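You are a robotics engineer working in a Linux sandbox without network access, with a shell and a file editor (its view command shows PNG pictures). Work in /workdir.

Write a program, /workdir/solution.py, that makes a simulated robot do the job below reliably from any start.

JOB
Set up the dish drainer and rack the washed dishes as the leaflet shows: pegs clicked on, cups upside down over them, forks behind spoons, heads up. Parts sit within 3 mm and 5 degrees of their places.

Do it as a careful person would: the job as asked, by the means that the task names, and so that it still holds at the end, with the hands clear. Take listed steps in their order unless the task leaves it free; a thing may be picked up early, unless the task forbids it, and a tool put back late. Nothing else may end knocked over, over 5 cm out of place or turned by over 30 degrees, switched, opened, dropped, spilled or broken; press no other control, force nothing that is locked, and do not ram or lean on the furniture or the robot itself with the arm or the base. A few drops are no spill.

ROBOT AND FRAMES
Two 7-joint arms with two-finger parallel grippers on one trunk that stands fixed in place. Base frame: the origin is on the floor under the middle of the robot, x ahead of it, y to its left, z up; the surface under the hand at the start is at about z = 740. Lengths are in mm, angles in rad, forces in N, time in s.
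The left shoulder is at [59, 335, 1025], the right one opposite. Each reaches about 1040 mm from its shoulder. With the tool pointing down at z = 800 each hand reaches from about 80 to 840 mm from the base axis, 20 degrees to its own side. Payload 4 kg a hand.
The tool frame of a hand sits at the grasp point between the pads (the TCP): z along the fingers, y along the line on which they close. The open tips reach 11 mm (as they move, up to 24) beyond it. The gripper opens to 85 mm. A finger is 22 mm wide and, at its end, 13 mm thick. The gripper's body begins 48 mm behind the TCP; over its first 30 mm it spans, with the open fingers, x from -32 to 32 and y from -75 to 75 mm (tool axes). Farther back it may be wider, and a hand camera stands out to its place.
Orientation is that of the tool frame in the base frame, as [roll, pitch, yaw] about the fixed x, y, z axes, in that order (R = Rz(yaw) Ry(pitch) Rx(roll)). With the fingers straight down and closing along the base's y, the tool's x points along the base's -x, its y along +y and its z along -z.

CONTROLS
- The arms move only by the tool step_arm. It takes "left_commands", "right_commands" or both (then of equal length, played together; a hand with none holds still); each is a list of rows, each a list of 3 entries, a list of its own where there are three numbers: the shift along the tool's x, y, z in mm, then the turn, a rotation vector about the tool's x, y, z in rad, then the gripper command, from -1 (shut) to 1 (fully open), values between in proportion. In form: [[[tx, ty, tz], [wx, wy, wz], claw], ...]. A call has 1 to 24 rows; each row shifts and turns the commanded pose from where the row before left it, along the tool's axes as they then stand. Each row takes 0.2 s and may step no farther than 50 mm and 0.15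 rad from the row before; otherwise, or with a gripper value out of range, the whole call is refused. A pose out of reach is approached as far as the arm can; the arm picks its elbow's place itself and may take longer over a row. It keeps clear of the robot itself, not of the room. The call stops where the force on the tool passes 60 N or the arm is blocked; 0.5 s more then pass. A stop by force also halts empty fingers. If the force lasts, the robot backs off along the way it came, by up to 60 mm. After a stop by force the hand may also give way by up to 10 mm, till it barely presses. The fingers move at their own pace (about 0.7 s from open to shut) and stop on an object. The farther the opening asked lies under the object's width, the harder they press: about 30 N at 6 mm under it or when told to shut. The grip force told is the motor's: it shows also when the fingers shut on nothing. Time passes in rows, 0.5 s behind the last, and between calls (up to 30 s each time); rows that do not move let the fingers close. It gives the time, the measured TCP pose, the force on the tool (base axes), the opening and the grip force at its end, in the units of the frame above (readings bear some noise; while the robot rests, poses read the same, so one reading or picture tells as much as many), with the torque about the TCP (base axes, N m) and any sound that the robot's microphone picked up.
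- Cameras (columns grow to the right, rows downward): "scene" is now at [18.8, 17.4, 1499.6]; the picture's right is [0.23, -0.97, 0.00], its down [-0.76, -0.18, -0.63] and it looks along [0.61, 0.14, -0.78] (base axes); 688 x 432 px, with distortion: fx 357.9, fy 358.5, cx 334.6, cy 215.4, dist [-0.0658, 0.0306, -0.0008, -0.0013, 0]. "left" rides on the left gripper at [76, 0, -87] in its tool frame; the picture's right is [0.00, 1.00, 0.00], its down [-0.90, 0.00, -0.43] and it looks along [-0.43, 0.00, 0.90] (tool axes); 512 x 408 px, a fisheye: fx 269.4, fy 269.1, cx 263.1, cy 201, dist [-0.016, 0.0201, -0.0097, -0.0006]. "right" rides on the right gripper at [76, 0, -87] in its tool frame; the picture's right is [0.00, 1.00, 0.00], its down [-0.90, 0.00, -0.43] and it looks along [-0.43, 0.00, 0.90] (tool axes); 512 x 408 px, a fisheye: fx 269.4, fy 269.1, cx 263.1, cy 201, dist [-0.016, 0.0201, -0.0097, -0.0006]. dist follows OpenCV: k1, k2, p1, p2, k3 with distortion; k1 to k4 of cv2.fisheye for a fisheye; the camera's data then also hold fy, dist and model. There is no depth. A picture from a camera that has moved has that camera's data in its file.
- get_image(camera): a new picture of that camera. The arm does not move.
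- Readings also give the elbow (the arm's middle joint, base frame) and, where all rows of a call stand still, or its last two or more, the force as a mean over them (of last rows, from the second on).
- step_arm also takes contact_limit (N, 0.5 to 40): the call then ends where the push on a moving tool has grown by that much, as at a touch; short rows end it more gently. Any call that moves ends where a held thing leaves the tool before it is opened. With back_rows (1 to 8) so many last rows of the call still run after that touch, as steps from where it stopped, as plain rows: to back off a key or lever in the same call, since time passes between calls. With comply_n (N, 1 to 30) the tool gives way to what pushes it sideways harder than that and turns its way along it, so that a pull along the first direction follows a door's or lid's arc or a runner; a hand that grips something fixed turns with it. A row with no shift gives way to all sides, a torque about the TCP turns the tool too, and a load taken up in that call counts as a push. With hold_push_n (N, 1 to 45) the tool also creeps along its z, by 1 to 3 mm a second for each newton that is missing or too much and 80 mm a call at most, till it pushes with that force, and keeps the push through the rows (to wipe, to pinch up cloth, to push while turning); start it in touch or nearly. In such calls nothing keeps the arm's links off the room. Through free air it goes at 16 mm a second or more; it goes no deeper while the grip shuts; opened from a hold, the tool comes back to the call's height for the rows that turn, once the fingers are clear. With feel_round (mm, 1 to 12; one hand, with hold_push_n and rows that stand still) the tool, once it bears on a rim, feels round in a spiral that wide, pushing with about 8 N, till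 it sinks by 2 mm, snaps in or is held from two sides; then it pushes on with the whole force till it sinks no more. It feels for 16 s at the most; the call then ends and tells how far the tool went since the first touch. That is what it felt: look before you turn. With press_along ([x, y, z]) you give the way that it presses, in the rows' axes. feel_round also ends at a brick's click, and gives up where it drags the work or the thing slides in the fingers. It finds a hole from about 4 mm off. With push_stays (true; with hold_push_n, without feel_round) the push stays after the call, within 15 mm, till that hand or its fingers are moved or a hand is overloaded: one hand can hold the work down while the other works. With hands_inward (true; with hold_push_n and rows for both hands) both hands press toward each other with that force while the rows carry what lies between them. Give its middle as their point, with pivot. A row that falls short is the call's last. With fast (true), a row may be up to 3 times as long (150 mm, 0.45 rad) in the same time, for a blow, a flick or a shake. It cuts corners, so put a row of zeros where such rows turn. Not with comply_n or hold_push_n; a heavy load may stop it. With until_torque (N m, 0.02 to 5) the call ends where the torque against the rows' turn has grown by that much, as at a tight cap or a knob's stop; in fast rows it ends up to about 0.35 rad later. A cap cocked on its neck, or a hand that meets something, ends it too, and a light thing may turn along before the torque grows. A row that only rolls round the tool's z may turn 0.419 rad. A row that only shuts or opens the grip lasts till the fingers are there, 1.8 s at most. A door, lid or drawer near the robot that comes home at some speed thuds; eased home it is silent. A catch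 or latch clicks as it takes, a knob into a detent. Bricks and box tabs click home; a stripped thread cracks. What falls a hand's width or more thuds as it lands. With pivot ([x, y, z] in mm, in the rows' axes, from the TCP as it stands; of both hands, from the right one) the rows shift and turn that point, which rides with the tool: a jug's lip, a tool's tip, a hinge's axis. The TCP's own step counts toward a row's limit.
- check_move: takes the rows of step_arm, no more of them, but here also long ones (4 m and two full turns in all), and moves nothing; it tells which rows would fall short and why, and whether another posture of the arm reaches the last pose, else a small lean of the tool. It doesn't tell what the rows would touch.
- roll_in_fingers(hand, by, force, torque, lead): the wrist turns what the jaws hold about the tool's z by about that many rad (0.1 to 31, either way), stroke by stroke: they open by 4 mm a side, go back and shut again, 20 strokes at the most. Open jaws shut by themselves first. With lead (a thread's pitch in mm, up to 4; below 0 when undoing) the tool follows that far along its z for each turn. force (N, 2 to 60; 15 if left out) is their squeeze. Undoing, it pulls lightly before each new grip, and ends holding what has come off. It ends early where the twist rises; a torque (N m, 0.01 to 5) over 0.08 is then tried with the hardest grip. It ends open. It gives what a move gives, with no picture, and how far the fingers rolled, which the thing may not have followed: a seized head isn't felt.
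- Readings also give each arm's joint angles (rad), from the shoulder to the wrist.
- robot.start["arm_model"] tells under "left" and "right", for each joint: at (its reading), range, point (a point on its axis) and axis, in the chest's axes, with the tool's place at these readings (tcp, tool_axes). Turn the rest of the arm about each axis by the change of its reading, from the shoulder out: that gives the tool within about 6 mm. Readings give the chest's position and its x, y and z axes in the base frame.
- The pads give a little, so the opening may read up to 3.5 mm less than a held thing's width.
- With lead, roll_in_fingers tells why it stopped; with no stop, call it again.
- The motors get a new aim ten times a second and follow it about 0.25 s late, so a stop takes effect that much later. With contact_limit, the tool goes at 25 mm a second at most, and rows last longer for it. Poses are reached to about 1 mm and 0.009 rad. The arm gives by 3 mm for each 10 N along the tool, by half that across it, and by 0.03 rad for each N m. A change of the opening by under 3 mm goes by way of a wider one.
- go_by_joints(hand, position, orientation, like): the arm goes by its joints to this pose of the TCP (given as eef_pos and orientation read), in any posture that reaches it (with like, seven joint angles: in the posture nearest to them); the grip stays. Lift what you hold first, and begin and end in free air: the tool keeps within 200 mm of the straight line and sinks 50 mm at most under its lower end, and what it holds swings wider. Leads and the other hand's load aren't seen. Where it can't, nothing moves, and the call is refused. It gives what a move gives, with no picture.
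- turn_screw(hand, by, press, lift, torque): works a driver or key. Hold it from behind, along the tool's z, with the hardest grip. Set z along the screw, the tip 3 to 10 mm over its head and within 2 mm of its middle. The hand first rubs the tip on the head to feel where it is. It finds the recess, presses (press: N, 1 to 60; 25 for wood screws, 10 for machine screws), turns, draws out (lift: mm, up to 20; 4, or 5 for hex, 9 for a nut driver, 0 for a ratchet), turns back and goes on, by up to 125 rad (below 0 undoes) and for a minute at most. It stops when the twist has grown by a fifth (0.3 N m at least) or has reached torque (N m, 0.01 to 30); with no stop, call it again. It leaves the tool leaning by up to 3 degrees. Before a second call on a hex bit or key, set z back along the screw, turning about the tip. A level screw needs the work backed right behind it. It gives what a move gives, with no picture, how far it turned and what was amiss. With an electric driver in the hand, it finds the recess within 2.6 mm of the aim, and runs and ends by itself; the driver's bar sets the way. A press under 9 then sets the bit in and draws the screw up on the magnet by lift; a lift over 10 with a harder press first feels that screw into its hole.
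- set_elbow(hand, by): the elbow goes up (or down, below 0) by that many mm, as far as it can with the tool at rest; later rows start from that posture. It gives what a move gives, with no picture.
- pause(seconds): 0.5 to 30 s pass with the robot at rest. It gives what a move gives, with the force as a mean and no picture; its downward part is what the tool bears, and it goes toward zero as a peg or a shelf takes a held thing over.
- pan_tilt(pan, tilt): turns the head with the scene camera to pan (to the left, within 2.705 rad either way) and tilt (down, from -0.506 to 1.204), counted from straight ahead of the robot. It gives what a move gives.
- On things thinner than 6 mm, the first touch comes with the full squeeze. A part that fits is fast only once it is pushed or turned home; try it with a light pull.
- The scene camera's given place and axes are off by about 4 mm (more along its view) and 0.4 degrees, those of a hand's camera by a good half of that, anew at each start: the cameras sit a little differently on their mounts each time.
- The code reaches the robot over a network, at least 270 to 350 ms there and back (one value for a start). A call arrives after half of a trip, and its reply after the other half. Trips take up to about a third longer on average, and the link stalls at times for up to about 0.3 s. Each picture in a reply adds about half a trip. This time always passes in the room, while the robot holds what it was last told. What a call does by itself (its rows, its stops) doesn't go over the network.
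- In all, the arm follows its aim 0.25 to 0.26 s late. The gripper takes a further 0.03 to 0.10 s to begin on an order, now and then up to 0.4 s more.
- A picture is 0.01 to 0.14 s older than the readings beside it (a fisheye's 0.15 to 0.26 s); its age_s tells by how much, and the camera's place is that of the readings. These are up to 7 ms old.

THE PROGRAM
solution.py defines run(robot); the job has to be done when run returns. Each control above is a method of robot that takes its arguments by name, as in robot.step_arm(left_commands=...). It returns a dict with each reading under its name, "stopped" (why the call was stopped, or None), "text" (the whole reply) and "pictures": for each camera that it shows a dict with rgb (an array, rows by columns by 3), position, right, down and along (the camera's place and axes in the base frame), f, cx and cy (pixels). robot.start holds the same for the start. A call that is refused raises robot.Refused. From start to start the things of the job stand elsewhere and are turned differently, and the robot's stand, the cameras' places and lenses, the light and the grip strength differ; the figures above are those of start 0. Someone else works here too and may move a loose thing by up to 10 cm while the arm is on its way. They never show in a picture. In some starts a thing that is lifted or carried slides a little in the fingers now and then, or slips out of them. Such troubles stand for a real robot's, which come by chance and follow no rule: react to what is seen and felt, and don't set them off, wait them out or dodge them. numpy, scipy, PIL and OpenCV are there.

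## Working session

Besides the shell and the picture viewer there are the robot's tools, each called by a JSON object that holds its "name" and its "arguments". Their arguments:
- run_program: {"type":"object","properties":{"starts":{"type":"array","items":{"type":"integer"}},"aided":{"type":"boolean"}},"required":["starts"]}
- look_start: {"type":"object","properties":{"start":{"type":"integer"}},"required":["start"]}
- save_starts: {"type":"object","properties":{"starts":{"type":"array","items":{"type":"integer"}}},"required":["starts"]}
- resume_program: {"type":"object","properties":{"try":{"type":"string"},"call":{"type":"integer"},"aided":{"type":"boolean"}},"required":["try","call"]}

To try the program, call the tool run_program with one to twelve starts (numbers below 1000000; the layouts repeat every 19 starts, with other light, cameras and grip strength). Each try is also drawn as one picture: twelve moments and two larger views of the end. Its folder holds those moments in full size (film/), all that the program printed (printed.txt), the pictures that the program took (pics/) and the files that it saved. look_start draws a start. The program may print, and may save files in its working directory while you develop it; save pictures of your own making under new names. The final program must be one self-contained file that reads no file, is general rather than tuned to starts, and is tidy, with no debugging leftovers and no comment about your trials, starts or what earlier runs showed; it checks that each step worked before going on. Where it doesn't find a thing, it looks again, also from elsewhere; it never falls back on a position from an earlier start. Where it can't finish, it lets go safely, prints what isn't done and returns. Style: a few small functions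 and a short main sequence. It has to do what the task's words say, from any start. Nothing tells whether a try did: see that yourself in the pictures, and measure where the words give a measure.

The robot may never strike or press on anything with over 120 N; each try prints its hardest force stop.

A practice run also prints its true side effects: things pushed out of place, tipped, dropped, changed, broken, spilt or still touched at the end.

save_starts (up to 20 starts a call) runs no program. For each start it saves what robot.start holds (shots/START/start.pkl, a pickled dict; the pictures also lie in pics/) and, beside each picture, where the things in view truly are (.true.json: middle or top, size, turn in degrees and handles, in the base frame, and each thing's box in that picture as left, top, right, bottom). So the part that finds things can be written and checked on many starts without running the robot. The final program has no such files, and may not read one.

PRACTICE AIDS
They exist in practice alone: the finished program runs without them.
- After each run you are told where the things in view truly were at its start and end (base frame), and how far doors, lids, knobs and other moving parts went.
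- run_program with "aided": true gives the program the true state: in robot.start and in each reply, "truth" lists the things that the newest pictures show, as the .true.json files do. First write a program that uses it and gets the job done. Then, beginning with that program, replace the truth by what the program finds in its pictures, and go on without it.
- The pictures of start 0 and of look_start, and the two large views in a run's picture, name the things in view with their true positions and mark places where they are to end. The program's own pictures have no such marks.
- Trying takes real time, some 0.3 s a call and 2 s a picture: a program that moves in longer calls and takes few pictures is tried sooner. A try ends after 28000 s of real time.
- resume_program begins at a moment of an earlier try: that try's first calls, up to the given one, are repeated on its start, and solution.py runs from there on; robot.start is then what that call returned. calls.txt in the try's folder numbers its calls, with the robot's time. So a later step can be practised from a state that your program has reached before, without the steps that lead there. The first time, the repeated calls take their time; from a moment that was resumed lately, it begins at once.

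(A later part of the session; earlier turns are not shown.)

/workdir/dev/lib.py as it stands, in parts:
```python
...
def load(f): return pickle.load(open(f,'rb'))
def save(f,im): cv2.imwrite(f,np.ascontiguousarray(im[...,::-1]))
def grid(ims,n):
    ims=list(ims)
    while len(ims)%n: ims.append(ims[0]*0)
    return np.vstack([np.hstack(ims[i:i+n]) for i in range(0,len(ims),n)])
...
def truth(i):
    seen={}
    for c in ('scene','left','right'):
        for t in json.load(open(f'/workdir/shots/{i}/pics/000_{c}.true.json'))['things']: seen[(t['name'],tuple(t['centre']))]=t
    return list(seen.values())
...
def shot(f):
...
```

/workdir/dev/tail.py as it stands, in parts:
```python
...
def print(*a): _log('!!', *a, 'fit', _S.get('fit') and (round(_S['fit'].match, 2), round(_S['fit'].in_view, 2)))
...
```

```bash
cd /workdir; cat dev/tail.py dev/build.py dev/lib.py dev/show.py dev/dry.py dev/ed.py
```

```text
# ================= development tail
import pickle as _pk, time as _time, base64 as _b64, traceback as _tb
np.set_printoptions(suppress=True, precision=1, linewidth=200)
_KINDS = {k.name: k for k in (DRAINER, LEAFLET, PLATE, CUP, HOLDER, FORK, SPOON, PEG, RACK)}
_S = {'calls': 0, 'time': 0.0, 'scene': None, 'pic': 0}
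_LOG = []
def _log(*a): _LOG.append(' '.join(map(str, [f"[{_S['calls']} {_S['time']:.0f}s]", *a])).replace('np.float64', '').replace('array', '') + '\n')
class _Proxy:
    def __init__(s, r): s.r = r; s.start = r.start; s.Refused = r.Refused
    def __getattr__(s, name):
        def call(**k):
            rep = getattr(s.r, name)(**k); _S['calls'] += 1; _S['time'] = rep.get('time_s', _S['time'])
            extra = {a: (np.round(b, 2) if a == 'press_along' else b) for a, b in k.items() if 'commands' not in a} if name == 'step_arm' else {}
            extra_text = [l for l in rep['text'].split('\n') if any(w in l.lower() for w in ('sound', 'click', 'thud', 'felt', 'feel', 'sank', 'slid', 'heard'))]
            if (rep.get('stopped') and 'as much as was asked' not in rep['stopped']) or [l for l in extra_text if 'stopped' not in l] or 'hold_push_n' in extra: _log('   ~', name, extra, (rep.get('stopped') or '').split(';')[0][-60:], [l for l in extra_text if 'stopped' not in l], *[(np.array(rep[a.side + '_eef_pos']) - _S['tg'], np.array(rep[a.side + '_wrist_force'])) for a in _S['scene'].arms if a.side + '_commands' in k and 'tg' in _S])
            if 'hold_push_n' in extra and _VERBOSE: print(rep['text'])
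            return rep
        return call
def _state(sc):
    return dict(things=[(t.kind.name, t.pose, t.placed, t.grain) for t in sc.things], spots=sc.spots, head=sc.head_error,
                arms=[(a.camera, a.bias, a.claw, sc.things.index(a.load) if a.load in sc.things else None, a.held) for a in sc.arms], grasps=[a.grasp and (a.grasp.pose, a.grasp.width, a.grasp.opening, a.grasp.release) for a in sc.arms], calls=_S['calls'])
def _restore(sc, st):
    sc.things = [Thing(_KINDS[n], *r) for n, *r in st['things']]; sc.spots = st['spots']; sc.head_error = st['head']; _S['calls'] = st['calls'] + 1
    for a, (a.camera, a.bias, a.claw, i, a.held) in zip(sc.arms, st['arms']):
        a.load = None if i is None else sc.things[i]; a.read(sc.robot.start)
    for a, g in zip(sc.arms, st.get('grasps', ())): a.grasp = g and Grasp(*g)
def _keep(pic, side, arm=None):
    _S['pic'] += 1
    import sys
    d = dict(pic.data); d['rgb'] = cv2.imencode('.png', d['rgb'])[1]
    _pk.dump(dict(data=d, pose=pic.pose, side=side, tool=arm and arm.pose, opening=arm and arm.opening, state=_state(_S['scene']),
                  where=[sys._getframe(i).f_code.co_name for i in (2, 3, 4)]), open(f"p{_S['calls']:04d}.pkl", 'wb'))
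    return pic
_glide = Arm.glide
def _glide2(s, target, stride=30.0, touch=None):
    r = _glide(s, target, stride, touch)
    if r and touch != 4: _log('   STOP', s.side, 'at', s.pose[:3, 3], 'rel', untwist(inv(target) @ s.pose), 'F', s.force, 'open', round(s.opening, 1))
    return r
Arm.glide = _glide2
_look = Arm.look
Arm.look = lambda s: _keep(_look(s), s.side, s)
_head = Scene.head_picture
Scene.head_picture = lambda s, *a: _keep(_head(s, *a), 'scene')
def _wrap(name, before=None, after=None):
    f = globals()[name]
    def g(*a, **k):
        b = before and before(*a, **k); t = _time.time()
        r = f(*a, **k)
        after and after(r, b, _time.time() - t, *a, **k)
        return r
    globals()[name] = g
def _desc(t): return f"{t.kind.name}@{t.middle.round()}"
_ls = least_squares
def least_squares(*a, **k):
    r = _S['ls'] = _ls(*a, **k); return r
_wrap('calibrate', None, lambda r, b, t, sc, p: _log('calib', len(_S['ls'].fun), round(np.sqrt(np.mean(_S['ls'].fun[:-18] ** 2)), 2), _S['ls'].x[:3], [round(norm(a.bias), 1) for a in sc.arms], untwist(sc.head_error), 'tray', sc.things[0].pose[:2, 3], round(heading(sc.things[0].pose), 2)))
_wrap('survey', None, lambda r, b, t, sc: _log('survey', len(sc.things), f'{t:.0f}s'))
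_wrap('plan_for', None, lambda r, b, t, *a: _log('PLAN', _desc(r.thing), r.arm.side, 'grasp', grasps_of(r.thing.kind).index(r.grasp), f'cost {r.cost:.1f}', 'stop' * (r.stop is not None), r.taker and grasps_of(r.thing.kind).index(r.taker[1]), f'{t:.0f}s'))
_wrap('review', lambda sc, p, th: [(t, t.kind, t.pose) for t in th], lambda r, b, t, sc, p, th: _log('  review', *[f"{k.name[:5]}:" + ('GONE' if x not in sc.things else '-' if x.pose is q else f'{gap(q, x.pose)[0]:.1f}' + '!' * (x.kind is not k)) for x, k, q in b]))
_wrap('close_on', None, lambda r, b, t, arm, th, g: _log('  closed', round(arm.opening, 1), 'of', g.width, 'slide', untwist(arm.held @ g.pose), 'F', arm.force))
def _fit(r, b, f): return f'{untwist(inv(f) @ r.pose @ inv(b) @ f)} match {r.match:.2f} view {r.in_view:.2f}'
_wrap('check_load', lambda sc, arm, p: arm.load.pose, lambda r, b, t, sc, arm, p: _log('  load', _fit(_S['fit'], b, arm.pose), f'open {arm.opening:.1f}'))
_wrap('follow_drainer', lambda sc, *a: sc.things[0].pose, lambda r, b, t, sc, *a: _log('  host', _fit(_S['fit'], b, b), 'now', sc.things[0].pose[:2, 3], round(heading(sc.things[0].pose), 2), f'{t:.0f}s'))
_wrap('track', None, lambda r, b, t, *a: _S.update(fit=r))
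_wrap('check_place', lambda sc, a, th, st, pl: th.pose, lambda r, b, t, sc, a, th, st, pl: _log('  place', _fit(_S['fit'], sc.the(st.host).pose @ pl, sc.the(st.host).pose @ shift(*pl[:3, 3])), 'dr', moved(b, th.kind.shape.middle) - th.middle))
_wrap('seat', lambda arm, ab, tg, k: (_S.update(tg=tg[:3, 3]), _S['calls'])[1], lambda r, b, t, arm, ab, tg, k: _log('  seat', r, 'calls', _S['calls'] - b, 'to', arm.pose[:3, 3] - tg[:3, 3], f'{gap(arm.pose, tg)[1]:.1f}deg F', arm.force))
def _checkpoint(sc): _pk.dump(_state(sc), open(f"ck{_S['calls']:04d}.pkl", 'wb')); _log('checkpoint', f"real {_time.time() - _T0:.0f}s")
_wrap('fill', lambda sc, *a: _checkpoint(sc))
_wrap('clear_hands', lambda sc: _log('CLEAR', [(a.load and a.load.kind.name, round(a.opening, 1), a.pose[:3, 3]) for a in sc.arms]))
_T0 = _time.time()
_print = print
def print(*a): _log('!!', *a, 'fit', _S.get('fit') and (round(_S['fit'].match, 2), round(_S['fit'].in_view, 2)))
def run(robot):
    proxy = _Proxy(robot)
    if _RESUME:
        proxy.start = dict(robot.pause(seconds=0.5))
        dummy = dict(position=np.array([0, 0, 1500.]), right=[0, -1, 0], down=[-1, 0, 0], along=[0, 0, -1], rgb=np.zeros((50, 50, 3), np.uint8), f=100, fy=100, cx=25, cy=25, dist=[0] * 5, model='p')
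        proxy.start['pictures'] = dict(left=dummy, right=dummy)
    sc = _S['scene'] = Scene(proxy)
    try:
        if _RESUME: _restore(sc, _pk.loads(_b64.b64decode(_RESUME)))
        else: prepare(sc)
        n = 0
        for step in STEPS:
            for place in step.places:
                if any(t.placed and t.kind is step.kind and norm(t.pose[:3, 3] - (sc.the(step.host).pose @ place)[:3, 3]) < 10 for t in sc.things): continue
                if n < _COUNT and step.kind.name not in _SKIP: fill(sc, step, place); n += 1
        _checkpoint(sc)
        clear_hands(sc)
        _log('FINISHED')
    except Exception:
        _log(_tb.format_exc()[-700:])
    open('log.txt', 'w').write(''.join(_LOG)); _print(''.join(l for l in _LOG if any(w in l for w in ('!!', 'STOP', 'FINI', 'Trace', 'thud')))[-900:])
import sys,glob,base64,argparse
a=argparse.ArgumentParser(); a.add_argument('--final',action='store_true'); a.add_argument('--ck'); a.add_argument('--n',type=int,default=99); a.add_argument('--skip',default=''); a.add_argument('-v',action='store_true'); a.add_argument('--tail',default='dev/tail.py')
a=a.parse_args()
s=''.join(open(f).read() for f in sorted(glob.glob('/workdir/src/[a-y]_*.py')))
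if not a.final:
    s+=open(a.tail).read()+f"\n_RESUME={base64.b64encode(open(a.ck,'rb').read()) if a.ck else None!r}\n_COUNT={a.n}\n_SKIP={a.skip.split(',')!r}\n_VERBOSE={a.v}\n"
open('/workdir/solution.py','w').write(s); compile(s,'solution.py','exec')
import glob,pickle,json,time,sys
_src=''.join(open(f).read() for f in sorted(glob.glob('/workdir/src/[a-y]_*.py')))
open('/workdir/dev/_main.py','w').write(_src)
from _main import *
np.set_printoptions(suppress=True,linewidth=170,precision=2)
def load(f): return pickle.load(open(f,'rb'))
def save(f,im): cv2.imwrite(f,np.ascontiguousarray(im[...,::-1]))
def grid(ims,n):
    ims=list(ims)
    while len(ims)%n: ims.append(ims[0]*0)
    return np.vstack([np.hstack(ims[i:i+n]) for i in range(0,len(ims),n)])
def overlay(pic,things,s=2,others=None,spacing=2.5):
    im=cv2.resize(pic.data['rgb'],None,fx=s,fy=s,interpolation=cv2.INTER_CUBIC)
    for t in things:
        P,_,_=pic.outline(t.kind.shape,t.pose,[o for o in (things if others is None else others) if o is not t],spacing)
        col={'fork':(255,0,0),'spoon':(0,0,255),'peg':(255,0,255)}.get(t.kind.name,(0,255,0))
        for u,v in (pic.project(P)+.5)*s-.5: cv2.circle(im,(int(round(u)),int(round(v))),0 if s<1.3 else 1,col,-1)
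    return im
def truth(i):
    seen={}
    for c in ('scene','left','right'):
        for t in json.load(open(f'/workdir/shots/{i}/pics/000_{c}.true.json'))['things']: seen[(t['name'],tuple(t['centre']))]=t
    return list(seen.values())
KINDS={k.name:k for k in (DRAINER,LEAFLET,PLATE,CUP,HOLDER,FORK,SPOON,PEG,RACK)}
class Fake:
    Refused=KeyError
    def __init__(s,i=0): s.start=load(f'/workdir/shots/{i}/start.pkl')
def things_of(st): return [Thing(KINDS[n],*r) for n,*r in st['things']]
def shot(f):
    d=load(f); d['data']['rgb']=cv2.imdecode(d['data']['rgb'],1)
    p=Picture(d['data'],d['pose'],d['tool'] is not None and (hand_shape(int(np.clip(round(d['opening']),0,85))),d['tool']) or None)
    p.rec=d; p.things=things_of(d['state']); p.load=p.held=None
    if d['side']!='scene':
        a=d['state']['arms'][d['side']=='right']
        if a[3] is not None: p.load=p.things[a[3]]; p.held=a[4]; p.load.pose=d['tool']@a[4]
    return p
from lib import *
run=glob.glob(f'runs/{int(sys.argv[1]):03d}_*')
run=[r for r in run if len(run)==1 or r.endswith('start'+sys.argv[2])][0]
args=sys.argv[2+(len(glob.glob(run[:8]+'*'))>1):]
files=sorted(glob.glob(run+'/p0*.pkl')+glob.glob(run+'/p1*.pkl'))
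if len(args)==1 and '-' in args[0]:
    lo,hi=map(int,args[0].split('-')); files=[f for f in files if lo<=int(f[-8:-4])<=hi]
else: files=[f for f in files if str(int(f[-8:-4])) in args]
ims=[]; s=2 if len(files)<=1 else 1.4 if len(files)<=4 else 1
for f in files:
    p=shot(f); im=overlay(p,[t for t in p.things if t.kind is not LEAFLET],s,spacing=4)
    im=cv2.resize(im,(int(512*s),int(408*s)))
    cv2.putText(im,f[-8:-4]+' '+p.rec['side']+' '+' '.join(w for w in p.rec['where'] if w!='g'),(5,18),0,.55,(255,255,0),2); ims.append(im)
save('out/a.png',grid(ims,min(len(ims),2 if len(ims)<=4 else 3 if len(ims)<=9 else 4)))
"""Kinematic dry run: python dev/dry.py 0 1 2 ..."""
from lib import *
import _main as M, traceback, os
V=os.environ.get('V')
def layout(i):
    f=f'out/layout{i}.pkl'
    if os.path.exists(f): return [Thing(KINDS[n],p,pl) for n,p,pl in load(f)]
    T=[]; st=load(f'shots/{i}/start.pkl'); cut=[]
    for t in truth(i):
        x,y,z=t['centre']; n=t['name']; b=shift(x,y,TABLE)
        if n=='dish drainer': T.insert(0,Thing(DRAINER,b@turn(z=(t['yaw']+180)%180-90),True))
        elif n=='plate rack': T.append(Thing(RACK,b@turn(z=t['yaw']+90)))
        elif n=='cutlery holder': T.append(Thing(HOLDER,b@turn(z=t['yaw']+90)))
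        elif n=='small plate': T.append(Thing(PLATE,b))
        elif n=='juice cup': T.append(Thing(CUP,b@CUP.stances[t['tilt']>90][0]))
        elif n in('fork','spoon'): cut.append(Thing(KINDS[n],b@turn(z=t['yaw']-90)@ON_REST))
    cut.sort(key=lambda t:-t.middle[1])
    if len(cut)==5: cut.append(Thing(SPOON,shift(*cut[4].middle-cut[3].middle)@cut[4].pose))
    T+=cut; p=Picture(st['pictures']['scene'])
    T.append(Thing(LEAFLET,find_leaflet(p,T[0]).pose,True))
    find_things(p,[[PEG]],T)
    pickle.dump([(t.kind.name,t.pose,t.placed) for t in T],open(f,'wb')); return T
class Sim:
    class Refused(Exception): pass
    def __init__(s,i):
        s.start=load(f'shots/{i}/start.pkl'); s.r={k:v for k,v in s.start.items() if k!='pictures'}; s.r.update(stopped=None,text='snap'); s.t=0; s.low=99
    def set(s,a,pose,j):
        s.r[a.side+'_eef_pos']=pose[:3,3]; s.r[a.side+'_orientation']=Rotation.from_matrix(pose[:3,:3]).as_euler('xyz'); s.r[a.side+'_joint angles']=j
    def step_arm(s,**k):
        a=s.sc.arms['right_commands' in k]; pose=a.pose; j=a.joints
        for t,w,c in k[a.side+'_commands']:
            s.t+=.2
            if any(t) or any(w):
                new=pose@twist([*t,*np.degrees(w)]); J,_=a.postures(new)
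                ok=((J>JOINT_LOW-[1,0,1,0,1,0,1])&(J<JOINT_HIGH+[1,0,1,0,1,0,1])).all(1)
                d=np.where(ok,np.abs((J-j+np.pi)%(2*np.pi)-np.pi).sum(1),99)
                if d.min()>2.5: print('   fell short',a.side,new[:3,3],d.min(),j); break
                pose,j=new,J[d.argmin()]
        s.set(a,pose,j); s.r[a.side+'_opening']=(c+1)*42.5 if c>-1 else s.width; s.t+=1; return dict(s.r)
    def go_by_joints(s,hand,position,orientation,like):
        a=s.sc.arms[hand=='right']; pose=shift(*position); pose[:3,:3]=Rotation.from_euler('xyz',orientation).as_matrix()
        s.t+=np.abs(np.array(like)-a.joints).max()/.3+1; s.set(a,pose,np.array(like)); return dict(s.r)
def patch():
    M.Arm.look=lambda s:None
    for n in 'inspect check_drainer'.split(): setattr(M,n,lambda *a:None)
    def cl(sc,arm,p):
        if arm.load.kind is PLATE and not getattr(arm.load,'tilted',0):
            side=np.sign(arm.held[1,2]); f=shift(z=18); arm.held=f@turn(x=11*side)@inv(f)@arm.held; arm.load.tilted=1; arm.load.pose=arm.pose@arm.held
    M.check_load=cl
    def cp(sc,a,t,st,pl): t.pose=sc.the(st.host).pose@pl; return 0
    M.check_place=cp
    co=M.close_on
    def c2(arm,t,g): arm.robot.width=g.width; t.tilted=0; co(arm,t,g)
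    M.close_on=c2
    def st(arm,ab,t,step): arm.go(t); return True
    M.seat=st
    pf=M.plan_for
    def p2(*a):
        r=pf(*a); gs=grasps_of(r.thing.kind); LOG.append(f"{r.thing.kind.name[-4:]}:{r.arm.side[0]}{gs.index(r.grasp)}{'>%d'%gs.index(r.taker[1]) if r.taker else '+' if r.stop is not None else ''}={r.cost:.0f}"); return r
    M.plan_for=p2
LOG=[]
def dry(i):
    sim=Sim(i); sc=sim.sc=Scene(sim); sc.things=layout(i); sc.spots=table_spots(sc.things); t0=time.time(); LOG.clear(); fails=[]
    park(sc,*sc.arms)
    for step in STEPS:
        for place in step.places:
            loose=[t for t in sc.loose() if t.kind is step.kind]
            if not loose: sc.things.append(Thing(step.kind,sc.the(step.host).pose@place,True)); continue
            if os.environ.get('K') and step.kind.name not in os.environ['K'].split(','): loose[0].pose,loose[0].placed=sc.the(step.host).pose@place,True; continue
            try:
                for _ in range(3):
                    if M.deliver(sc,step,place,3): break
                else: raise Trouble('stopovers')
            except Trouble as e:
                fails.append(f"{step.kind.name}[{[p is place for p in step.places].index(True)}] {e} in {[f.name for f in traceback.extract_tb(e.__traceback__)[2:]]}")
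                pickle.dump(dict(things=[(t.kind.name,t.pose,t.placed) for t in sc.things],arms=[(a.pose,a.joints,a.opening,a.load and sc.things.index(a.load),a.held) for a in sc.arms]),open(f'out/fail{i}_{len(fails)}.pkl','wb'))
                t=next((a.load for a in sc.arms if a.load),loose[0])
                for a in sc.arms:
                    a.load=None; pose=hand_pose((200,560*a.outward,TABLE+340),45*a.outward,0); sim.set(a,pose,a.posture([pose],weight=0)[0]); a.read(sim.r)
                t.pose,t.placed=sc.the(step.host).pose@place,True
    print(f'== {i} tray {sc.things[0].middle[:2].round()} {heading(sc.things[0].pose):.0f} sim {sim.t:.0f}s real {time.time()-t0:.0f}s', ' '.join(LOG) if V else '', *['\n     FAIL '+f for f in fails],flush=True)
if __name__=='__main__':
    patch()
    for i in sys.argv[1:]: dry(int(i))
def sub(f,a,b,c=1):
    s=open(f).read(); assert s.count(a)>=1,(f,a); open(f,'w').write(s.replace(a,b) if c==0 else s.replace(a,b,c))
```

```bash
cd /workdir; cut -c1-210 runs/021_start0/log.txt | head -230; ls runs/021_start0 | head -8; nproc; free -m
```

```text
[22 88s] calib 78 0.25 [ 0.6 -2.7  0.5] [(0.5), (0.3)] [ 7.7 -0.7  3.5 -0.  -0.3 -0.3] tray [736.5 194.2] -0.37
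[24 92s]   host [-0.3 -0.1 -0.   0.   0.   0. ] match 0.91 view 1.00 now [736.5 194.2] -0.37 1s
[24 92s]   review
[26 111s]   review plate:1.2 plate:2.0 plate:2.7 plate:4.0 plate:-
[28 114s]   review plate:0.8 plate:1.1 plate:0.6 plate:- peg:1.6 peg:2.8 peg:- peg:1.5 plate:1.7
[30 118s]   review plate:1.9 plate:0.8 plate:0.8 cup:1.6 fork:2.4 spoon:2.4 peg:1.5 peg:2.4 peg:1.1 peg:2.0 plate:0.8
[33 133s]   review cup:1.3 cup:2.6 cup:- cup:2.2 cutle:2.9 fork:1.3 spoon:- spoon:- spoon:- fork:- spoon:- peg:2.7 peg:- peg:- peg:- plate:-
[35 138s]   review cup:0.1 cup:0.2 cup:1.9 cup:0.5 cutle:- fork:1.1 spoon:1.8! spoon:1.4 spoon:0.8 fork:0.5 spoon:1.8 peg:1.0 peg:3.3 peg:3.5 peg:3.4 plate:-
[35 138s] survey 22 72s
[35 138s] checkpoint real 164s
[35 138s] PLAN plate rack@[496. 297. 778.] left grasp 0 cost 0.6  None 1s
[40 160s]   review plate:0.9 peg:4.1 plate:0.8
[42 163s]   review plate:0.2 peg:0.3 plate:0.1
[46 172s]   closed 70.0 of 69 slide [-0.5  0.   0.4 -0.  -0.2  0. ] F [-0.6  0.   0.9]
[48 173s]   load [ 0.   0.   0.   0.   0.1 -0. ] match 0.77 view 0.77 open 70.0
[52 182s]   load [ 0.   0.   0.   0.   0.1 -0. ] match 0.82 view 0.77 open 70.0
[52 182s]   host [-0.1 -0.   0.  -0.  -0.   0. ] match 0.93 view 0.60 now [736.4 194.2] -0.37 1s
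[58 194s]   seat True calls 4 to [-1.1 -0.1  0. ] 0.3deg F [0.4 0.3 0.6]
[61 196s]   host [-0.1  0.   0.  -0.   0.   0. ] match 0.91 view 0.79 now [736.3 194.2] -0.37 1s
[61 196s]   place [-0.8 -0.3  0.   0.  -0.  -0.1] match 0.95 view 0.89 dr [-0.1  0.1  0.1]
[61 196s] checkpoint real 218s
[61 196s] PLAN cutlery holder@[ 829. -115.  779.] left grasp 7 cost 3.5  None 1s
[65 204s]   review cutle:0.4 cup:- cup:0.3 cup:-
[67 207s]   review cutle:0.2 cup:- cup:0.1 cup:-
[72 216s]   closed 38.4 of 38 slide [ 0.3  0.   0.3 -0.  -0.2  0. ] F [-0.5 -0.6  0.2]
[74 218s]   load [-0.8  0.  -0.2 -0.  -0.4  0. ] match 0.84 view 0.67 open 38.4
[78 226s]   load [ 0.  0.  0. -0.  0.  0.] match 0.82 view 0.67 open 38.4
[78 226s]   host [ 0.  0.  0.  0.  0. -0.] match 0.87 view 0.56 now [736.3 194.2] -0.37 1s
[82 235s]   seat True calls 2 to [ 0.2 -0.8 -0.6] 0.3deg F [-0.7  1.2  0. ]
[85 238s]   host [ 0.1 -0.   0.   0.  -0.  -0. ] match 0.89 view 0.74 now [736.4 194.2] -0.37 1s
[85 238s]   place [ 0.3 -0.7 -0.  -0.  -0.   0.1] match 0.89 view 0.78 dr [-0.   0.1 -0.6]
[85 238s] checkpoint real 262s
[85 238s] PLAN peg@[531. 171. 768.] left grasp 0 cost 0.3  None 9s
[89 251s]   review peg:1.1 peg:3.1 peg:- peg:3.1
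[91 254s]   review peg:0.2 peg:0.3 peg:- peg:0.4
[94 259s]   closed 14.8 of 14.5 slide [ 0.2  0.  -0.4  0.  -0.1 -0. ] F [0.  0.2 0.4]
[96 260s]   load [-2.4  0.1  0.9 -0.   2.7 -0. ] match 0.98 view 0.29 open 14.8
[100 268s]   load [ -3.1   0.    2.5   0.  -10.6  -0. ] match 0.97 view 0.20 open 14.9
[100 268s]   host [ 0. -0.  0.  0. -0. -0.] match 0.75 view 0.57 now [736.5 194.2] -0.38 1s
[102 272s]   load [ 0.  0. -0.  0.  0. -0.] match 0.95 view 0.20 open 14.9
[102 272s]   host [ 0.  -0.1  0.   0.  -0.  -0. ] match 0.79 view 0.55 now [736.5 194.1] -0.38 1s
[107 291s]    ~ step_arm {'hold_push_n': 20, 'feel_round': 4, 'press_along': ([-0.1, -0. ,  1. ])} ft hand): it sank and bears again, or is held from two sides [] (([-3.6, -3.6, -2.3]), ([-1. ,  0.4, -0.1]))
[107 291s]   seat False calls 3 to [-3.6 -3.6 -2.8] 1.9deg F [-1.   0.4 -0.1]
[111 296s]   load [ 7.2 -0.   6.9  0.  -9.9  0. ] match 0.64 view 0.20 open 14.9
[111 296s]   host [ 6.6  1.5 -0.  -0.  -0.  -0.3] match 0.45 view 0.54 now [736.5 194.1] -0.38 1s
[111 296s] !! Trying again: the drainer is not where it was. fit ((0.45), (0.54))
[111 296s] CLEAR [('peg', 14.9, ([675.4, 318.2, 829.1])), (None, 85.3, ([ 199.9, -560.6, 1080.3]))]
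[117 309s]   load [0.  0.  0.  0.  0.2 0. ] match 0.81 view 0.21 open 14.9
[119 311s]   load [ 0.  -0.  -0.   0.   0.1  0. ] match 0.80 view 0.20 open 14.9
[126 329s]   host [-29.4  17.9  -0.    0.    0.    5.6] match 0.88 view 0.99 now [707.2 212.2] 5.17 1s
[126 329s]   review plate:- plate:- plate:- plate:- cup:- cup:- cup:- cup:- fork:- fork:- spoon:- spoon:- fork:- spoon:- peg:- peg:- peg:- peg:0.6
[128 337s]   review plate:1.7 plate:1.5 plate:0.9 plate:- cup:- fork:- spoon:- peg:- peg:2.9 peg:- peg:-
[128 337s] survey 22 11s
[128 337s] PLAN peg@[525.  54. 768.] left grasp 0 cost 0.4  None 9s
[131 351s]   review peg:1.5 peg:1.3 peg:1.7 fork:1.1 spoon:1.4
[133 354s]   review peg:0.3 peg:0.0 peg:0.1 fork:0.1 spoon:0.2
[136 361s]   closed 14.2 of 14.5 slide [-0.3  0.   0.6  0.   0.  -0. ] F [ 0.1 -0.6  1. ]
[138 362s]   load [-4.   0.1  2.5 -0.   4.  -0. ] match 0.99 view 0.28 open 14.2
[143 371s]   load [ -0.5   0.    0.9  -0.  -12.   -0. ] match 0.97 view 0.18 open 14.2
[143 371s]   host [-0.2  0.1  0.  -0.   0.  -0.5] match 0.86 view 0.36 now [707.  212.2] 4.68 1s
[145 375s]   load [ 0.  0.  0. -0.  0. -0.] match 0.98 view 0.18 open 14.2
[145 375s]   host [ 0.5  0.2  0.  -0.  -0.   0.2] match 0.85 view 0.50 now [707.5 212.4] 4.83 2s
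[152 396s]    ~ step_arm {'hold_push_n': 20, 'feel_round': 4, 'press_along': ([-0.1,  0. ,  1. ])} ft hand): it sank and bears again, or is held from two sides ['heard: snap'] (([-6.4, -0.3, -1.8]), ([-0.9, -0.
[152 396s]   seat True calls 5 to [-6.4 -0.3 -2.3] 1.6deg F [-0.9 -0.8 -0.2]
[155 400s]   host [-0. -0.  0.  0. -0. -0.] match 0.86 view 0.54 now [707.5 212.4] 4.83 1s
[158 408s]   host [ 0.   0.1 -0.   0.  -0.   0. ] match 0.90 view 0.98 now [707.5 212.5] 4.83 1s
[158 408s]   place [-0. -0. -0. -0. -0. -0.] match 0.49 view 0.96 dr [-6.  -0.8 -2.3]
[158 408s] checkpoint real 455s
[158 408s] PLAN peg@[556.   6. 768.] left grasp 0 cost 0.6  None 7s
[161 422s]   review peg:0.0 fork:0.4 peg:0.0 spoon:- spoon:-
[163 425s]   review peg:0.4 fork:0.7 peg:0.3 spoon:- spoon:-
[167 432s]   closed 14.7 of 14.5 slide [-0.3  0.  -0.1  0.   0.   0. ] F [ 0.6 -0.1 -0.2]
[169 434s]   load [-0.2  0.1 -1.   0.   1.6 -0. ] match 0.96 view 0.31 open 14.7
[173 441s]   load [ -2.8   0.1   1.7   0.  -10.7  -0. ] match 0.96 view 0.20 open 14.7
[173 441s]   host [-0. -0.  0.  0. -0. -0.] match 0.70 view 0.53 now [707.5 212.4] 4.82 5s
[175 447s]   load [ 0.  0.  0.  0.  0. -0.] match 0.91 view 0.20 open 14.7
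[175 447s]   host [-0. -0. -0. -0. -0.  0.] match 0.68 view 0.55 now [707.4 212.4] 4.82 3s
[181 468s]    ~ step_arm {'hold_push_n': 20, 'feel_round': 4, 'press_along': ([-0.2, -0. ,  1. ])} ft hand): it sank and bears again, or is held from two sides ['heard: snap'] (([-5.8, -4.1, -1.3]), ([-1.2,  1.
[181 468s]   seat True calls 4 to [-5.8 -4.1 -1.7] 0.7deg F [-1.2  1.2  0.3]
[184 471s]   host [-0.  0. -0. -0. -0.  0.] match 0.71 view 0.57 now [707.4 212.4] 4.82 3s
[184 471s]   place [-0. -0.  0.  0. -0.  0.] match 0.74 view 1.00 dr [-5.5 -4.1 -1.7]
[184 471s] checkpoint real 527s
[184 471s] PLAN peg@[587.  91. 768.] left grasp 0 cost 1.3  None 12s
[189 490s]   review peg:0.7 fork:1.4
[191 494s]   review peg:0.1 fork:0.3
[195 501s]   closed 14.8 of 14.5 slide [ 0.5  0.   0.3 -0.  -0.1  0. ] F [-0.4 -0.5  0.9]
[197 502s]   load [-1.6  0.1  0.4 -0.   2.8 -0. ] match 0.99 view 0.32 open 14.8
[199 506s]   load [-0.  0. -0. -0. -0.  0.] match 0.94 view 0.32 open 14.8
[199 506s]   host [-0.7  1.1 -0.   0.  -0.  -0.2] match 0.68 view 0.45 now [706.6 213.5] 4.65 2s
[206 527s]    ~ step_arm {'hold_push_n': 20, 'feel_round': 4, 'press_along': ([ 0.1, -0. ,  1. ])} ft hand): it sank and bears again, or is held from two sides ['heard: snap'] (([-0.3, -1.3,  0.4]), ([-0.2, -1.
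[206 527s]   seat True calls 5 to [-0.3 -1.2 -0. ] 0.6deg F [-0.2 -1.9  0.3]
[209 530s]   host [ 0. -0. -0.  0.  0.  0.] match 0.72 view 0.53 now [706.6 213.5] 4.65 3s
[209 530s]   place [-0.3 -1.6  0.  -0.  -0.  -0. ] match 0.90 view 1.00 dr [-0.2  0.3 -0. ]
[209 530s] checkpoint real 594s
[209 530s] PLAN peg@[569. 320. 768.] left grasp 0 cost 1.6  None 4s
[214 544s]   review peg:2.2 plate:0.2
[216 548s]   review peg:0.0 plate:0.3
[221 556s]   closed 14.5 of 14.5 slide [-0.4  0.   0.  -0.   0.3  0. ] F [-0.8 -0.5 -0.1]
[223 557s]   load [-0.1  0.1 -1.  -0.   1.3  0. ] match 0.95 view 0.29 open 14.5
[227 565s]   load [-0.  0. -0. -0. -0.  0.] match 0.90 view 0.29 open 14.5
[227 565s]   host [-0.1  0.1  0.  -0.  -0.  -0. ] match 0.64 view 0.47 now [706.5 213.6] 4.64 3s
[234 585s]    ~ step_arm {'hold_push_n': 20, 'feel_round': 4, 'press_along': ([0., 0., 1.])} ft hand): it sank and bears again, or is held from two sides ['heard: snap'] (([ 0.1, -1.2,  1.2]), ([-0.4, -0.1, -0.
[234 585s]   seat True calls 5 to [ 0.1 -1.2  0.8] 0.7deg F [-0.4 -0.1 -0.6]
[237 588s]   host [-0.  0. -0.  0. -0. -0.] match 0.74 view 0.54 now [706.5 213.6] 4.64 2s
[237 588s]   place [-0.8 -1.1 -0.   0.  -0.   0. ] match 0.86 view 1.00 dr [ 0.9 -0.3  0.8]
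[237 588s] checkpoint real 666s
[237 588s] PLAN plate@[722. 446. 751.] left grasp 1 cost 2.8  None 2s
[242 603s]   review plate:1.5
[244 605s]   review plate:0.5
[248 612s]   closed 6.0 of 4 slide [-0.3 -0.  -0.   0.  -0.  -0. ] F [ 0.2 -0.1  1.4]
[250 613s]   load [-8.5  0.   2.6 11.   0.   0. ] match 0.50 view 0.59 open 4.3
[254 626s]   load [ 6.1 -0.   5.4 -1.1  0.  -0. ] match 0.73 view 0.61 open 4.3
[254 626s]   host [ 0.  -0.1  0.   0.   0.  -0. ] match 0.86 view 0.49 now [706.6 213.5] 4.63 2s
[256 630s]   load [ 0.  -0.   0.  -0.1  0.  -0. ] match 0.73 view 0.61 open 4.3
[256 630s]   host [ 0.1 -0.1 -0.   0.   0.  -0. ] match 0.83 view 0.49 now [706.7 213.5] 4.63 1s
[262 644s]   seat True calls 2 to [-0.4  1.4 -5.6] 0.5deg F [-0.8 -0.5 -0.1]
[265 647s]   host [ 0.3 -1.2 -0.  -0.  -0.  -0.5] match 0.81 view 0.42 now [707.  212.3] 4.09 2s
[265 647s]   place [-1.2  1.4  0.  -0.8  0.   0. ] match 0.78 view 0.90 dr [ 0.1  1.7 -5.6]
[265 647s] checkpoint real 729s
[265 647s] PLAN plate@[542. 449. 751.] left grasp 0 cost 3.2  None 4s
[269 657s]   review plate:0.5
[271 660s]   review plate:0.6
[274 665s]   closed 6.2 of 4 slide [-0.8  0.  -0.2 -0.   0.2  0. ] F [-0.2  0.4  2.3]
[276 667s]   load [ -2.   -0.2  -4.  -11.4   0.   -0. ] match 0.56 view 0.66 open 4.5
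[281 684s]   load [ 5.   0.   4.4  0.4 -0.   0. ] match 0.88 view 0.65 open 4.5
[281 684s]   host [ 0.1  0.1  0.  -0.   0.   0. ] match 0.75 view 0.50 now [707.1 212.3] 4.1 1s
[289 700s]   seat True calls 4 to [-0.3 -0.1  2. ] 0.3deg F [-1.   0.2  1. ]
[292 703s]   host [ 0.1 -0.   0.  -0.  -0.   0. ] match 0.63 view 0.56 now [707.1 212.3] 4.1 2s
[292 703s]   place [ 1.4  0.8 -0.  -1.4  0.   0. ] match 0.86 view 0.81 dr [-1.4 -1.2  1.8]
[292 703s] checkpoint real 794s
[292 703s] PLAN plate@[561. 647. 751.] left grasp 0 cost 3.3  None 1s
[297 722s]   review plate:0.5
[299 724s]   review plate:0.8
[303 731s]   closed 6.0 of 4 slide [ 0.7  0.  -0.1 -0.   0.1  0. ] F [-0.6  1.7  2.6]
[305 732s]   load [-1.9 -0.1 -6.3 -9.6  0.  -0. ] match 0.54 view 0.65 open 4.5
[306 737s]    ~ step_arm {} stopped in row 5 (left hand): the held thing left the tool [] (([-136.6,  289. ,   25.7]), ([-0.5,  0.5, -0.4]))
[306 737s]    STOP left at [578.  572.6 909.3] rel [-0.9  2.2 -1.6  0.3  0.   0. ] F [-0.5  0.5 -0.4] open 0.0
[306 737s] !! Trying again: the left hand was stopped on its way. fit ((0.54), (0.65))
[306 737s] CLEAR [('plate', 0.0, ([578. , 572.6, 909.3])), (None, 85.3, ([ 200.2, -560.5, 1080.2]))]
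[311 748s]   host [ 0.3 -0.2  0.  -0.  -0.   0.1] match 0.84 view 0.89 now [707.1 212.3] 4.1 1s
[311 748s]   review plate:- cup:- cup:- cup:- cup:- fork:- fork:- spoon:- spoon:- fork:- spoon:-
[313 757s]   review plate:- plate:1.4
[313 757s] survey 22 10s
[313 757s] PLAN plate@[851. 644. 751.] left grasp 0 cost 3.4  None 2s
[316 767s]   review plate:2.0
[318 769s]   review plate:0.3
[323 778s]   closed 6.0 of 4 slide [-0.2  0.  -0.6 -0.   0.1 -0. ] F [ 0.8 -0.3  3.4]
[326 780s]   load [ -1.5  -0.   -0.2 -10.4   0.   -0. ] match 0.64 view 0.65 open 4.7
[330 796s]   load [ 3.7  0.1 -3.2 -1.   0.  -0. ] match 0.89 view 0.66 open 4.7
[330 796s]   host [ 0.1 -0.   0.  -0.   0.   0. ] match 0.71 view 0.49 now [707.2 212.3] 4.1 2s
[336 810s]   seat True calls 2 to [ 0.1 -0.4  5.6] 0.1deg F [-0.9 -0.2 -0.5]
[339 813s]   host [ 0.1 -0.   0.  -0.   0.   0. ] match 0.60 view 0.57 now [707.3 212.3] 4.1 3s
[339 813s]   place [ 2.1  1.1 -0.  -2.3 -0.  -0. ] match 0.90 view 0.80 dr [-2.  -1.5  5.2]
[339 813s] checkpoint real 897s
[339 813s] PLAN plate@[565. 604. 751.] left grasp 0 cost 3.3  None 2s
[344 833s]   review plate:0.5
[346 836s]   review plate:0.9
[350 842s]   closed 6.1 of 4 slide [-0.   0.   0.4 -0.  -0.   0. ] F [0.6 0.7 1. ]
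[352 844s]   load [ 3.9 -0.1 -1.6 -4.   0.  -0. ] match 0.54 view 0.70 open 4.2
[356 860s]   load [-1.6 -0.   0.5 -6.6  0.  -0. ] match 0.75 view 0.66 open 4.2
[356 860s]   host [ 0. -0.  0.  0.  0.  0.] match 0.66 view 0.40 now [707.3 212.3] 4.11 2s
[358 864s]   load [ 0.  -0.  -0.   0.1  0.  -0. ] match 0.88 view 0.66 open 4.2
[358 864s]   host [ 0. -0.  0. -0.  0.  0.] match 0.64 view 0.46 now [707.4 212.3] 4.11 3s
[365 881s]   seat True calls 3 to [-0.6 -0.3  3. ] 0.1deg F [0.1 0.2 0.6]
[368 884s]   host [ 0.5  1.4 -0.   0.   0.   0.3] match 0.76 view 0.54 now [707.7 213.7] 4.37 3s
[368 884s]   place [ 1.4 -0.5 -0.  -0.8  0.   0. ] match 0.85 view 0.81 dr [-2.5 -1.4  2.8]
[368 884s] checkpoint real 968s
[368 884s] PLAN fork@[ 548. -183.  758.] right grasp 2 cost 4.0  None 1s
[373 906s]   review fork:5.7 spoon:1.1 fork:1.3 spoon:1.4 spoon:0.6 fork:1.9 cup:-
[375 911s]   review fork:0.1 spoon:- fork:- spoon:0.9 spoon:0.5 fork:1.6 cup:-
[380 922s]   closed 11.9 of 11.4 slide [ 0.5  0.   0.3 -0.  -0.   0. ] F [0.4 0.1 0.5]
[382 924s]   load [ 1.7  0.1 -0.8 -0.   1.1  0. ] match 0.83 view 0.67 open 11.9
[384 932s] !! Trying again: the right arm finds no way. fit ((0.83), (0.67))
[384 932s] CLEAR [(None, 12.0, ([ 199.8,  559.7, 1080.1])), ('fork', 11.9, ([ 756.9,  201.1, 1049.9]))]
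[386 936s] !! Trying again: there is no room to set the fork down. fit ((0.83), (0.67))
[386 936s] CLEAR [(None, 12.0, ([ 199.9,  559.9, 1080.1])), ('fork', 11.9, ([ 756.8,  201.2, 1050.2]))]
[388 939s] !! Trying again: there is no room to set the fork down. fit ((0.83), (0.67))
[388 939s] CLEAR [(None, 12.0, ([ 199.9,  559.9, 1080.1])), ('fork', 11.9, ([ 756.8,  201.3, 1050.2]))]
[390 942s] !! Trying again: there is no room to set the fork down. fit ((0.83), (0.67))
[390 942s] CLEAR [(None, 12.0, ([ 199.9,  559.9, 1080.1])), ('fork', 11.9, ([ 756.8,  201.3, 1050.2]))]
[392 946s] !! Trying again: there is no room to set the fork down. fit ((0.83), (0.67))
[392 946s] CLEAR [(None, 12.0, ([ 199.9,  559.9, 1080.1])), ('fork', 11.9, ([ 756.8,  201.2, 1050.2]))]
[394 948s] !! Trying again: there is no room to set the fork down. fit ((0.83), (0.67))
[394 948s] CLEAR [(None, 12.0, ([ 199.9,  559.9, 1080.1])), ('fork', 11.9, ([ 756.8,  201.3, 1050.2]))]
[396 952s] !! Trying again: there is no room to set the fork down. fit ((0.83), (0.67))
[396 952s] CLEAR [(None, 12.0, ([ 199.9,  559.9, 1080.1])), ('fork', 11.9, ([ 756.8,  201.2, 1050.2]))]
[398 954s] !! Trying again: there is no room to set the fork down. fit ((0.83), (0.67))
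[398 954s] Traceback (most recent call last):
  File "solution.py", line 1595, in run
    if n < _COUNT and step.kind.name not in _SKIP: fill(sc, step, place); n += 1
                                                   ~~~~^^^^^^^^^^^^^^^^^
  File "solution.py", line 1556, in g
    r = f(*a, **k)
  File "solution.py", line 1477, in fill
    raise Trouble(f'a {step.kind.name} could not be put in its place')
<run_path>.Trouble: a fork could not be put in its place

calls.txt
ck0035.pkl
ck0061.pkl
ck0085.pkl
ck0158.pkl
ck0184.pkl
ck0209.pkl
ck0237.pkl
2
               total        used        free      shared  buff/cache   available
Mem:            3987         342        3529          13         335        3645
Swap:              0           0           0
```

```bash
cd /workdir; for r in 3 5 7; do grep -n -A6 -B8 -m1 "left the tool" runs/021_start$r/log.txt | cut -c1-230; echo; done; ls runs/021_start3 | grep -v pkl; head -20 runs/021_start3/calls.txt
```

```text
105-[232 617s]   host [ 0.  0.  0.  0. -0. -0.] match 0.84 view 0.91 now [592.  141.9] -0.05 1s
106-[232 617s]   place [ 0.  0.  0. -0.  0.  0.] match 0.64 view 1.00 dr [ 0.8 -0.2  0.1]
107-[232 617s] checkpoint real 670s
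108-[232 617s] PLAN peg@[382.  24. 768.] left grasp 0 cost 1.1  None 4s
109-[235 628s]   review peg:1.0
110-[237 630s]   review peg:0.2
111-[241 637s]   closed 15.1 of 14.5 slide [-0.3  0.   0.   0.  -0.1 -0. ] F [-0.3  0.1 -0.8]
112-[243 638s]   load [-3.6 -0.   1.9 -0.   4.   0. ] match 0.91 view 0.32 open 15.1
113:[245 646s]    ~ go_by_joints {} stopped (left hand): the held thing left the tool ['heard: thud']
114-[245 646s] !! Trying again: the left arm was stopped: stopped (left hand): the held thing left the tool; the commanded pose is now the measured one. fit ((0.91), (0.32))
115-[245 646s] CLEAR [('peg', 0.0, ([432.6,  19.1, 888.3])), (None, 68.7, ([ 200., -560., 1080.]))]
116-[250 657s]   host [ 0.2 -0.2  0.  -0.  -0.   0. ] match 0.87 view 1.00 now [592.  141.9] -0.05 1s
117-[250 657s]   review plate:- plate:- plate:- plate:- cup:- cup:- cup:- fork:- spoon:- spoon:- fork:- fork:- spoon:- cup:-
118-[250 657s] survey 22 6s
119-[250 657s] !! Trying again: no way to get a peg to its place. fit ((0.87), (1.0))


11-[46 174s]   review cup:- cup:- cup:- cutle:0.2 fork:- spoon:- spoon:- spoon:- fork:- fork:- peg:- cup:5.3
12-[46 174s] survey 22 83s
13-[46 174s] checkpoint real 188s
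14-[46 174s] PLAN plate rack@[307. 118. 778.] left grasp 0 cost 0.8  None 1s
15-[51 193s]   review plate:0.4 peg:2.0 peg:2.3
16-[53 196s]   review plate:0.1 peg:0.1 peg:0.2
17-[58 206s]   closed 70.0 of 69 slide [ 0.3  0.   0.1 -0.   0.1  0. ] F [-0.6  0.  -0.5]
18-[60 207s]   load [ 0.1  0.   0.  -0.   0.1  0. ] match 0.70 view 0.78 open 70.0
19:[61 212s]    ~ step_arm {} stopped in row 3 (left hand): the held thing left the tool []
20-[61 212s]    STOP left at [340.3 116.3 901. ] rel [ 0.1  0.2  0.7  0.   0.1 -0. ] F [-0.1  0.  -0.2] open 0.1
21-[61 212s] !! Trying again: the left hand was stopped on its way. fit ((0.7), (0.78))
22-[61 212s] CLEAR [('plate rack', 0.1, ([340.3, 116.3, 901. ])), (None, 85.1, ([ 200. , -560.1, 1080.3]))]
23-[66 225s]   host [ 1.9 30.6  0.   0.   0.   0.1] match 0.89 view 1.00 now [493.6  60.3] -1.48 2s
24-[66 225s]   review plate:- plate:- plate:- plate:- cup:- cup:- cup:- cutle:- fork:- spoon:- spoon:- spoon:- fork:- fork:- peg:- peg:- peg:- peg:- cup:-
25-[68 243s]   host [ 0.9  0.3  0.   0.   0.  -0.1] match 0.88 view 1.00 now [493.6  60.3] -1.48 1s

calls.txt
film
film.png
log.txt
pics
printed.txt
solution.py
1 8.6 s go_by_joints
2 17.9 s go_by_joints
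3 19.4 s pan_tilt
4 19.8 s get_image
5 30.5 s go_by_joints
6 30.9 s get_image
7 35.3 s go_by_joints
8 35.6 s get_image
9 39.4 s go_by_joints
10 39.8 s get_image
11 46.3 s go_by_joints
12 46.6 s get_image
13 51.3 s go_by_joints
14 51.6 s get_image
15 53.6 s step_arm
16 61.4 s go_by_joints
17 69.7 s go_by_joints
18 70.0 s get_image
19 74.5 s go_by_joints
20 74.9 s get_image
```

```bash
cd /workdir; python - <<'E'
import sys; sys.path.insert(0,'dev')
from lib import *
ims=[]
for f in ['runs/021_start0/p0373.pkl','runs/021_start0/p0375.pkl','runs/021_start0/p0382.pkl']:
    p=shot(f); ims.append(cv2.resize(p.data['rgb'],None,fx=1.5,fy=1.5,interpolation=cv2.INTER_CUBIC))
p=shot('runs/021_start7/p0066.pkl'); ims.append(cv2.resize(p.data['rgb'],(768,612)))
save('out/a.png',grid(ims,2))
print(json.load(open('shots/0/pics/000_scene.true.json')).keys())
print([ (t['name'],t['centre'],t.get('size'),t.get('yaw')) for t in truth(0)])
E
```

```text
dict_keys(['time_s', 'things'])
[('dish drainer', [737.0, 195.0, 752.0], [330.0, 220.0, 24.0], -90.0), ('plate rack', [544.0, 286.0, 778.0], [144.0, 76.0, 76.0], -75.0), ('small plate', [543.0, 449.0, 752.0], [130.0, 130.0, 24.0], -88.0), ('small plate', [561.0, 647.0, 752.0], [130.0, 130.0, 24.0], 21.0), ('small plate', [722.0, 445.0, 752.0], [130.0, 130.0, 24.0], -90.0), ('small plate', [850.0, 643.0, 752.0], [130.0, 130.0, 24.0], 45.0), ('juice cup', [714.0, -70.0, 776.0], [58.0, 57.0, 72.0], -116.0), ('juice cup', [684.0, -173.0, 776.0], [58.0, 57.0, 72.0], -93.0), ('juice cup', [672.0, -304.0, 776.0], [58.0, 57.0, 72.0], -102.0), ('juice cup', [772.0, -247.0, 776.0], [58.0, 57.0, 72.0], -79.0), ('cutlery holder', [830.0, -114.0, 779.0], [106.0, 58.0, 78.0], 60.0), ('fork', [557.0, -58.0, 758.0], [21.0, 8.0, 155.0], 85.0), ('fork', [547.0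, -183.0, 758.0], [21.0, 8.0, 155.0], 85.0), ('fork', [543.0, -225.0, 758.0], [21.0, 8.0, 155.0], 85.0), ('spoon', [554.0, -100.0, 758.0], [26.0, 8.0, 155.0], 85.0), ('spoon', [550.0, -141.0, 758.0], [26.0, 8.0, 155.0], 85.0)]
```

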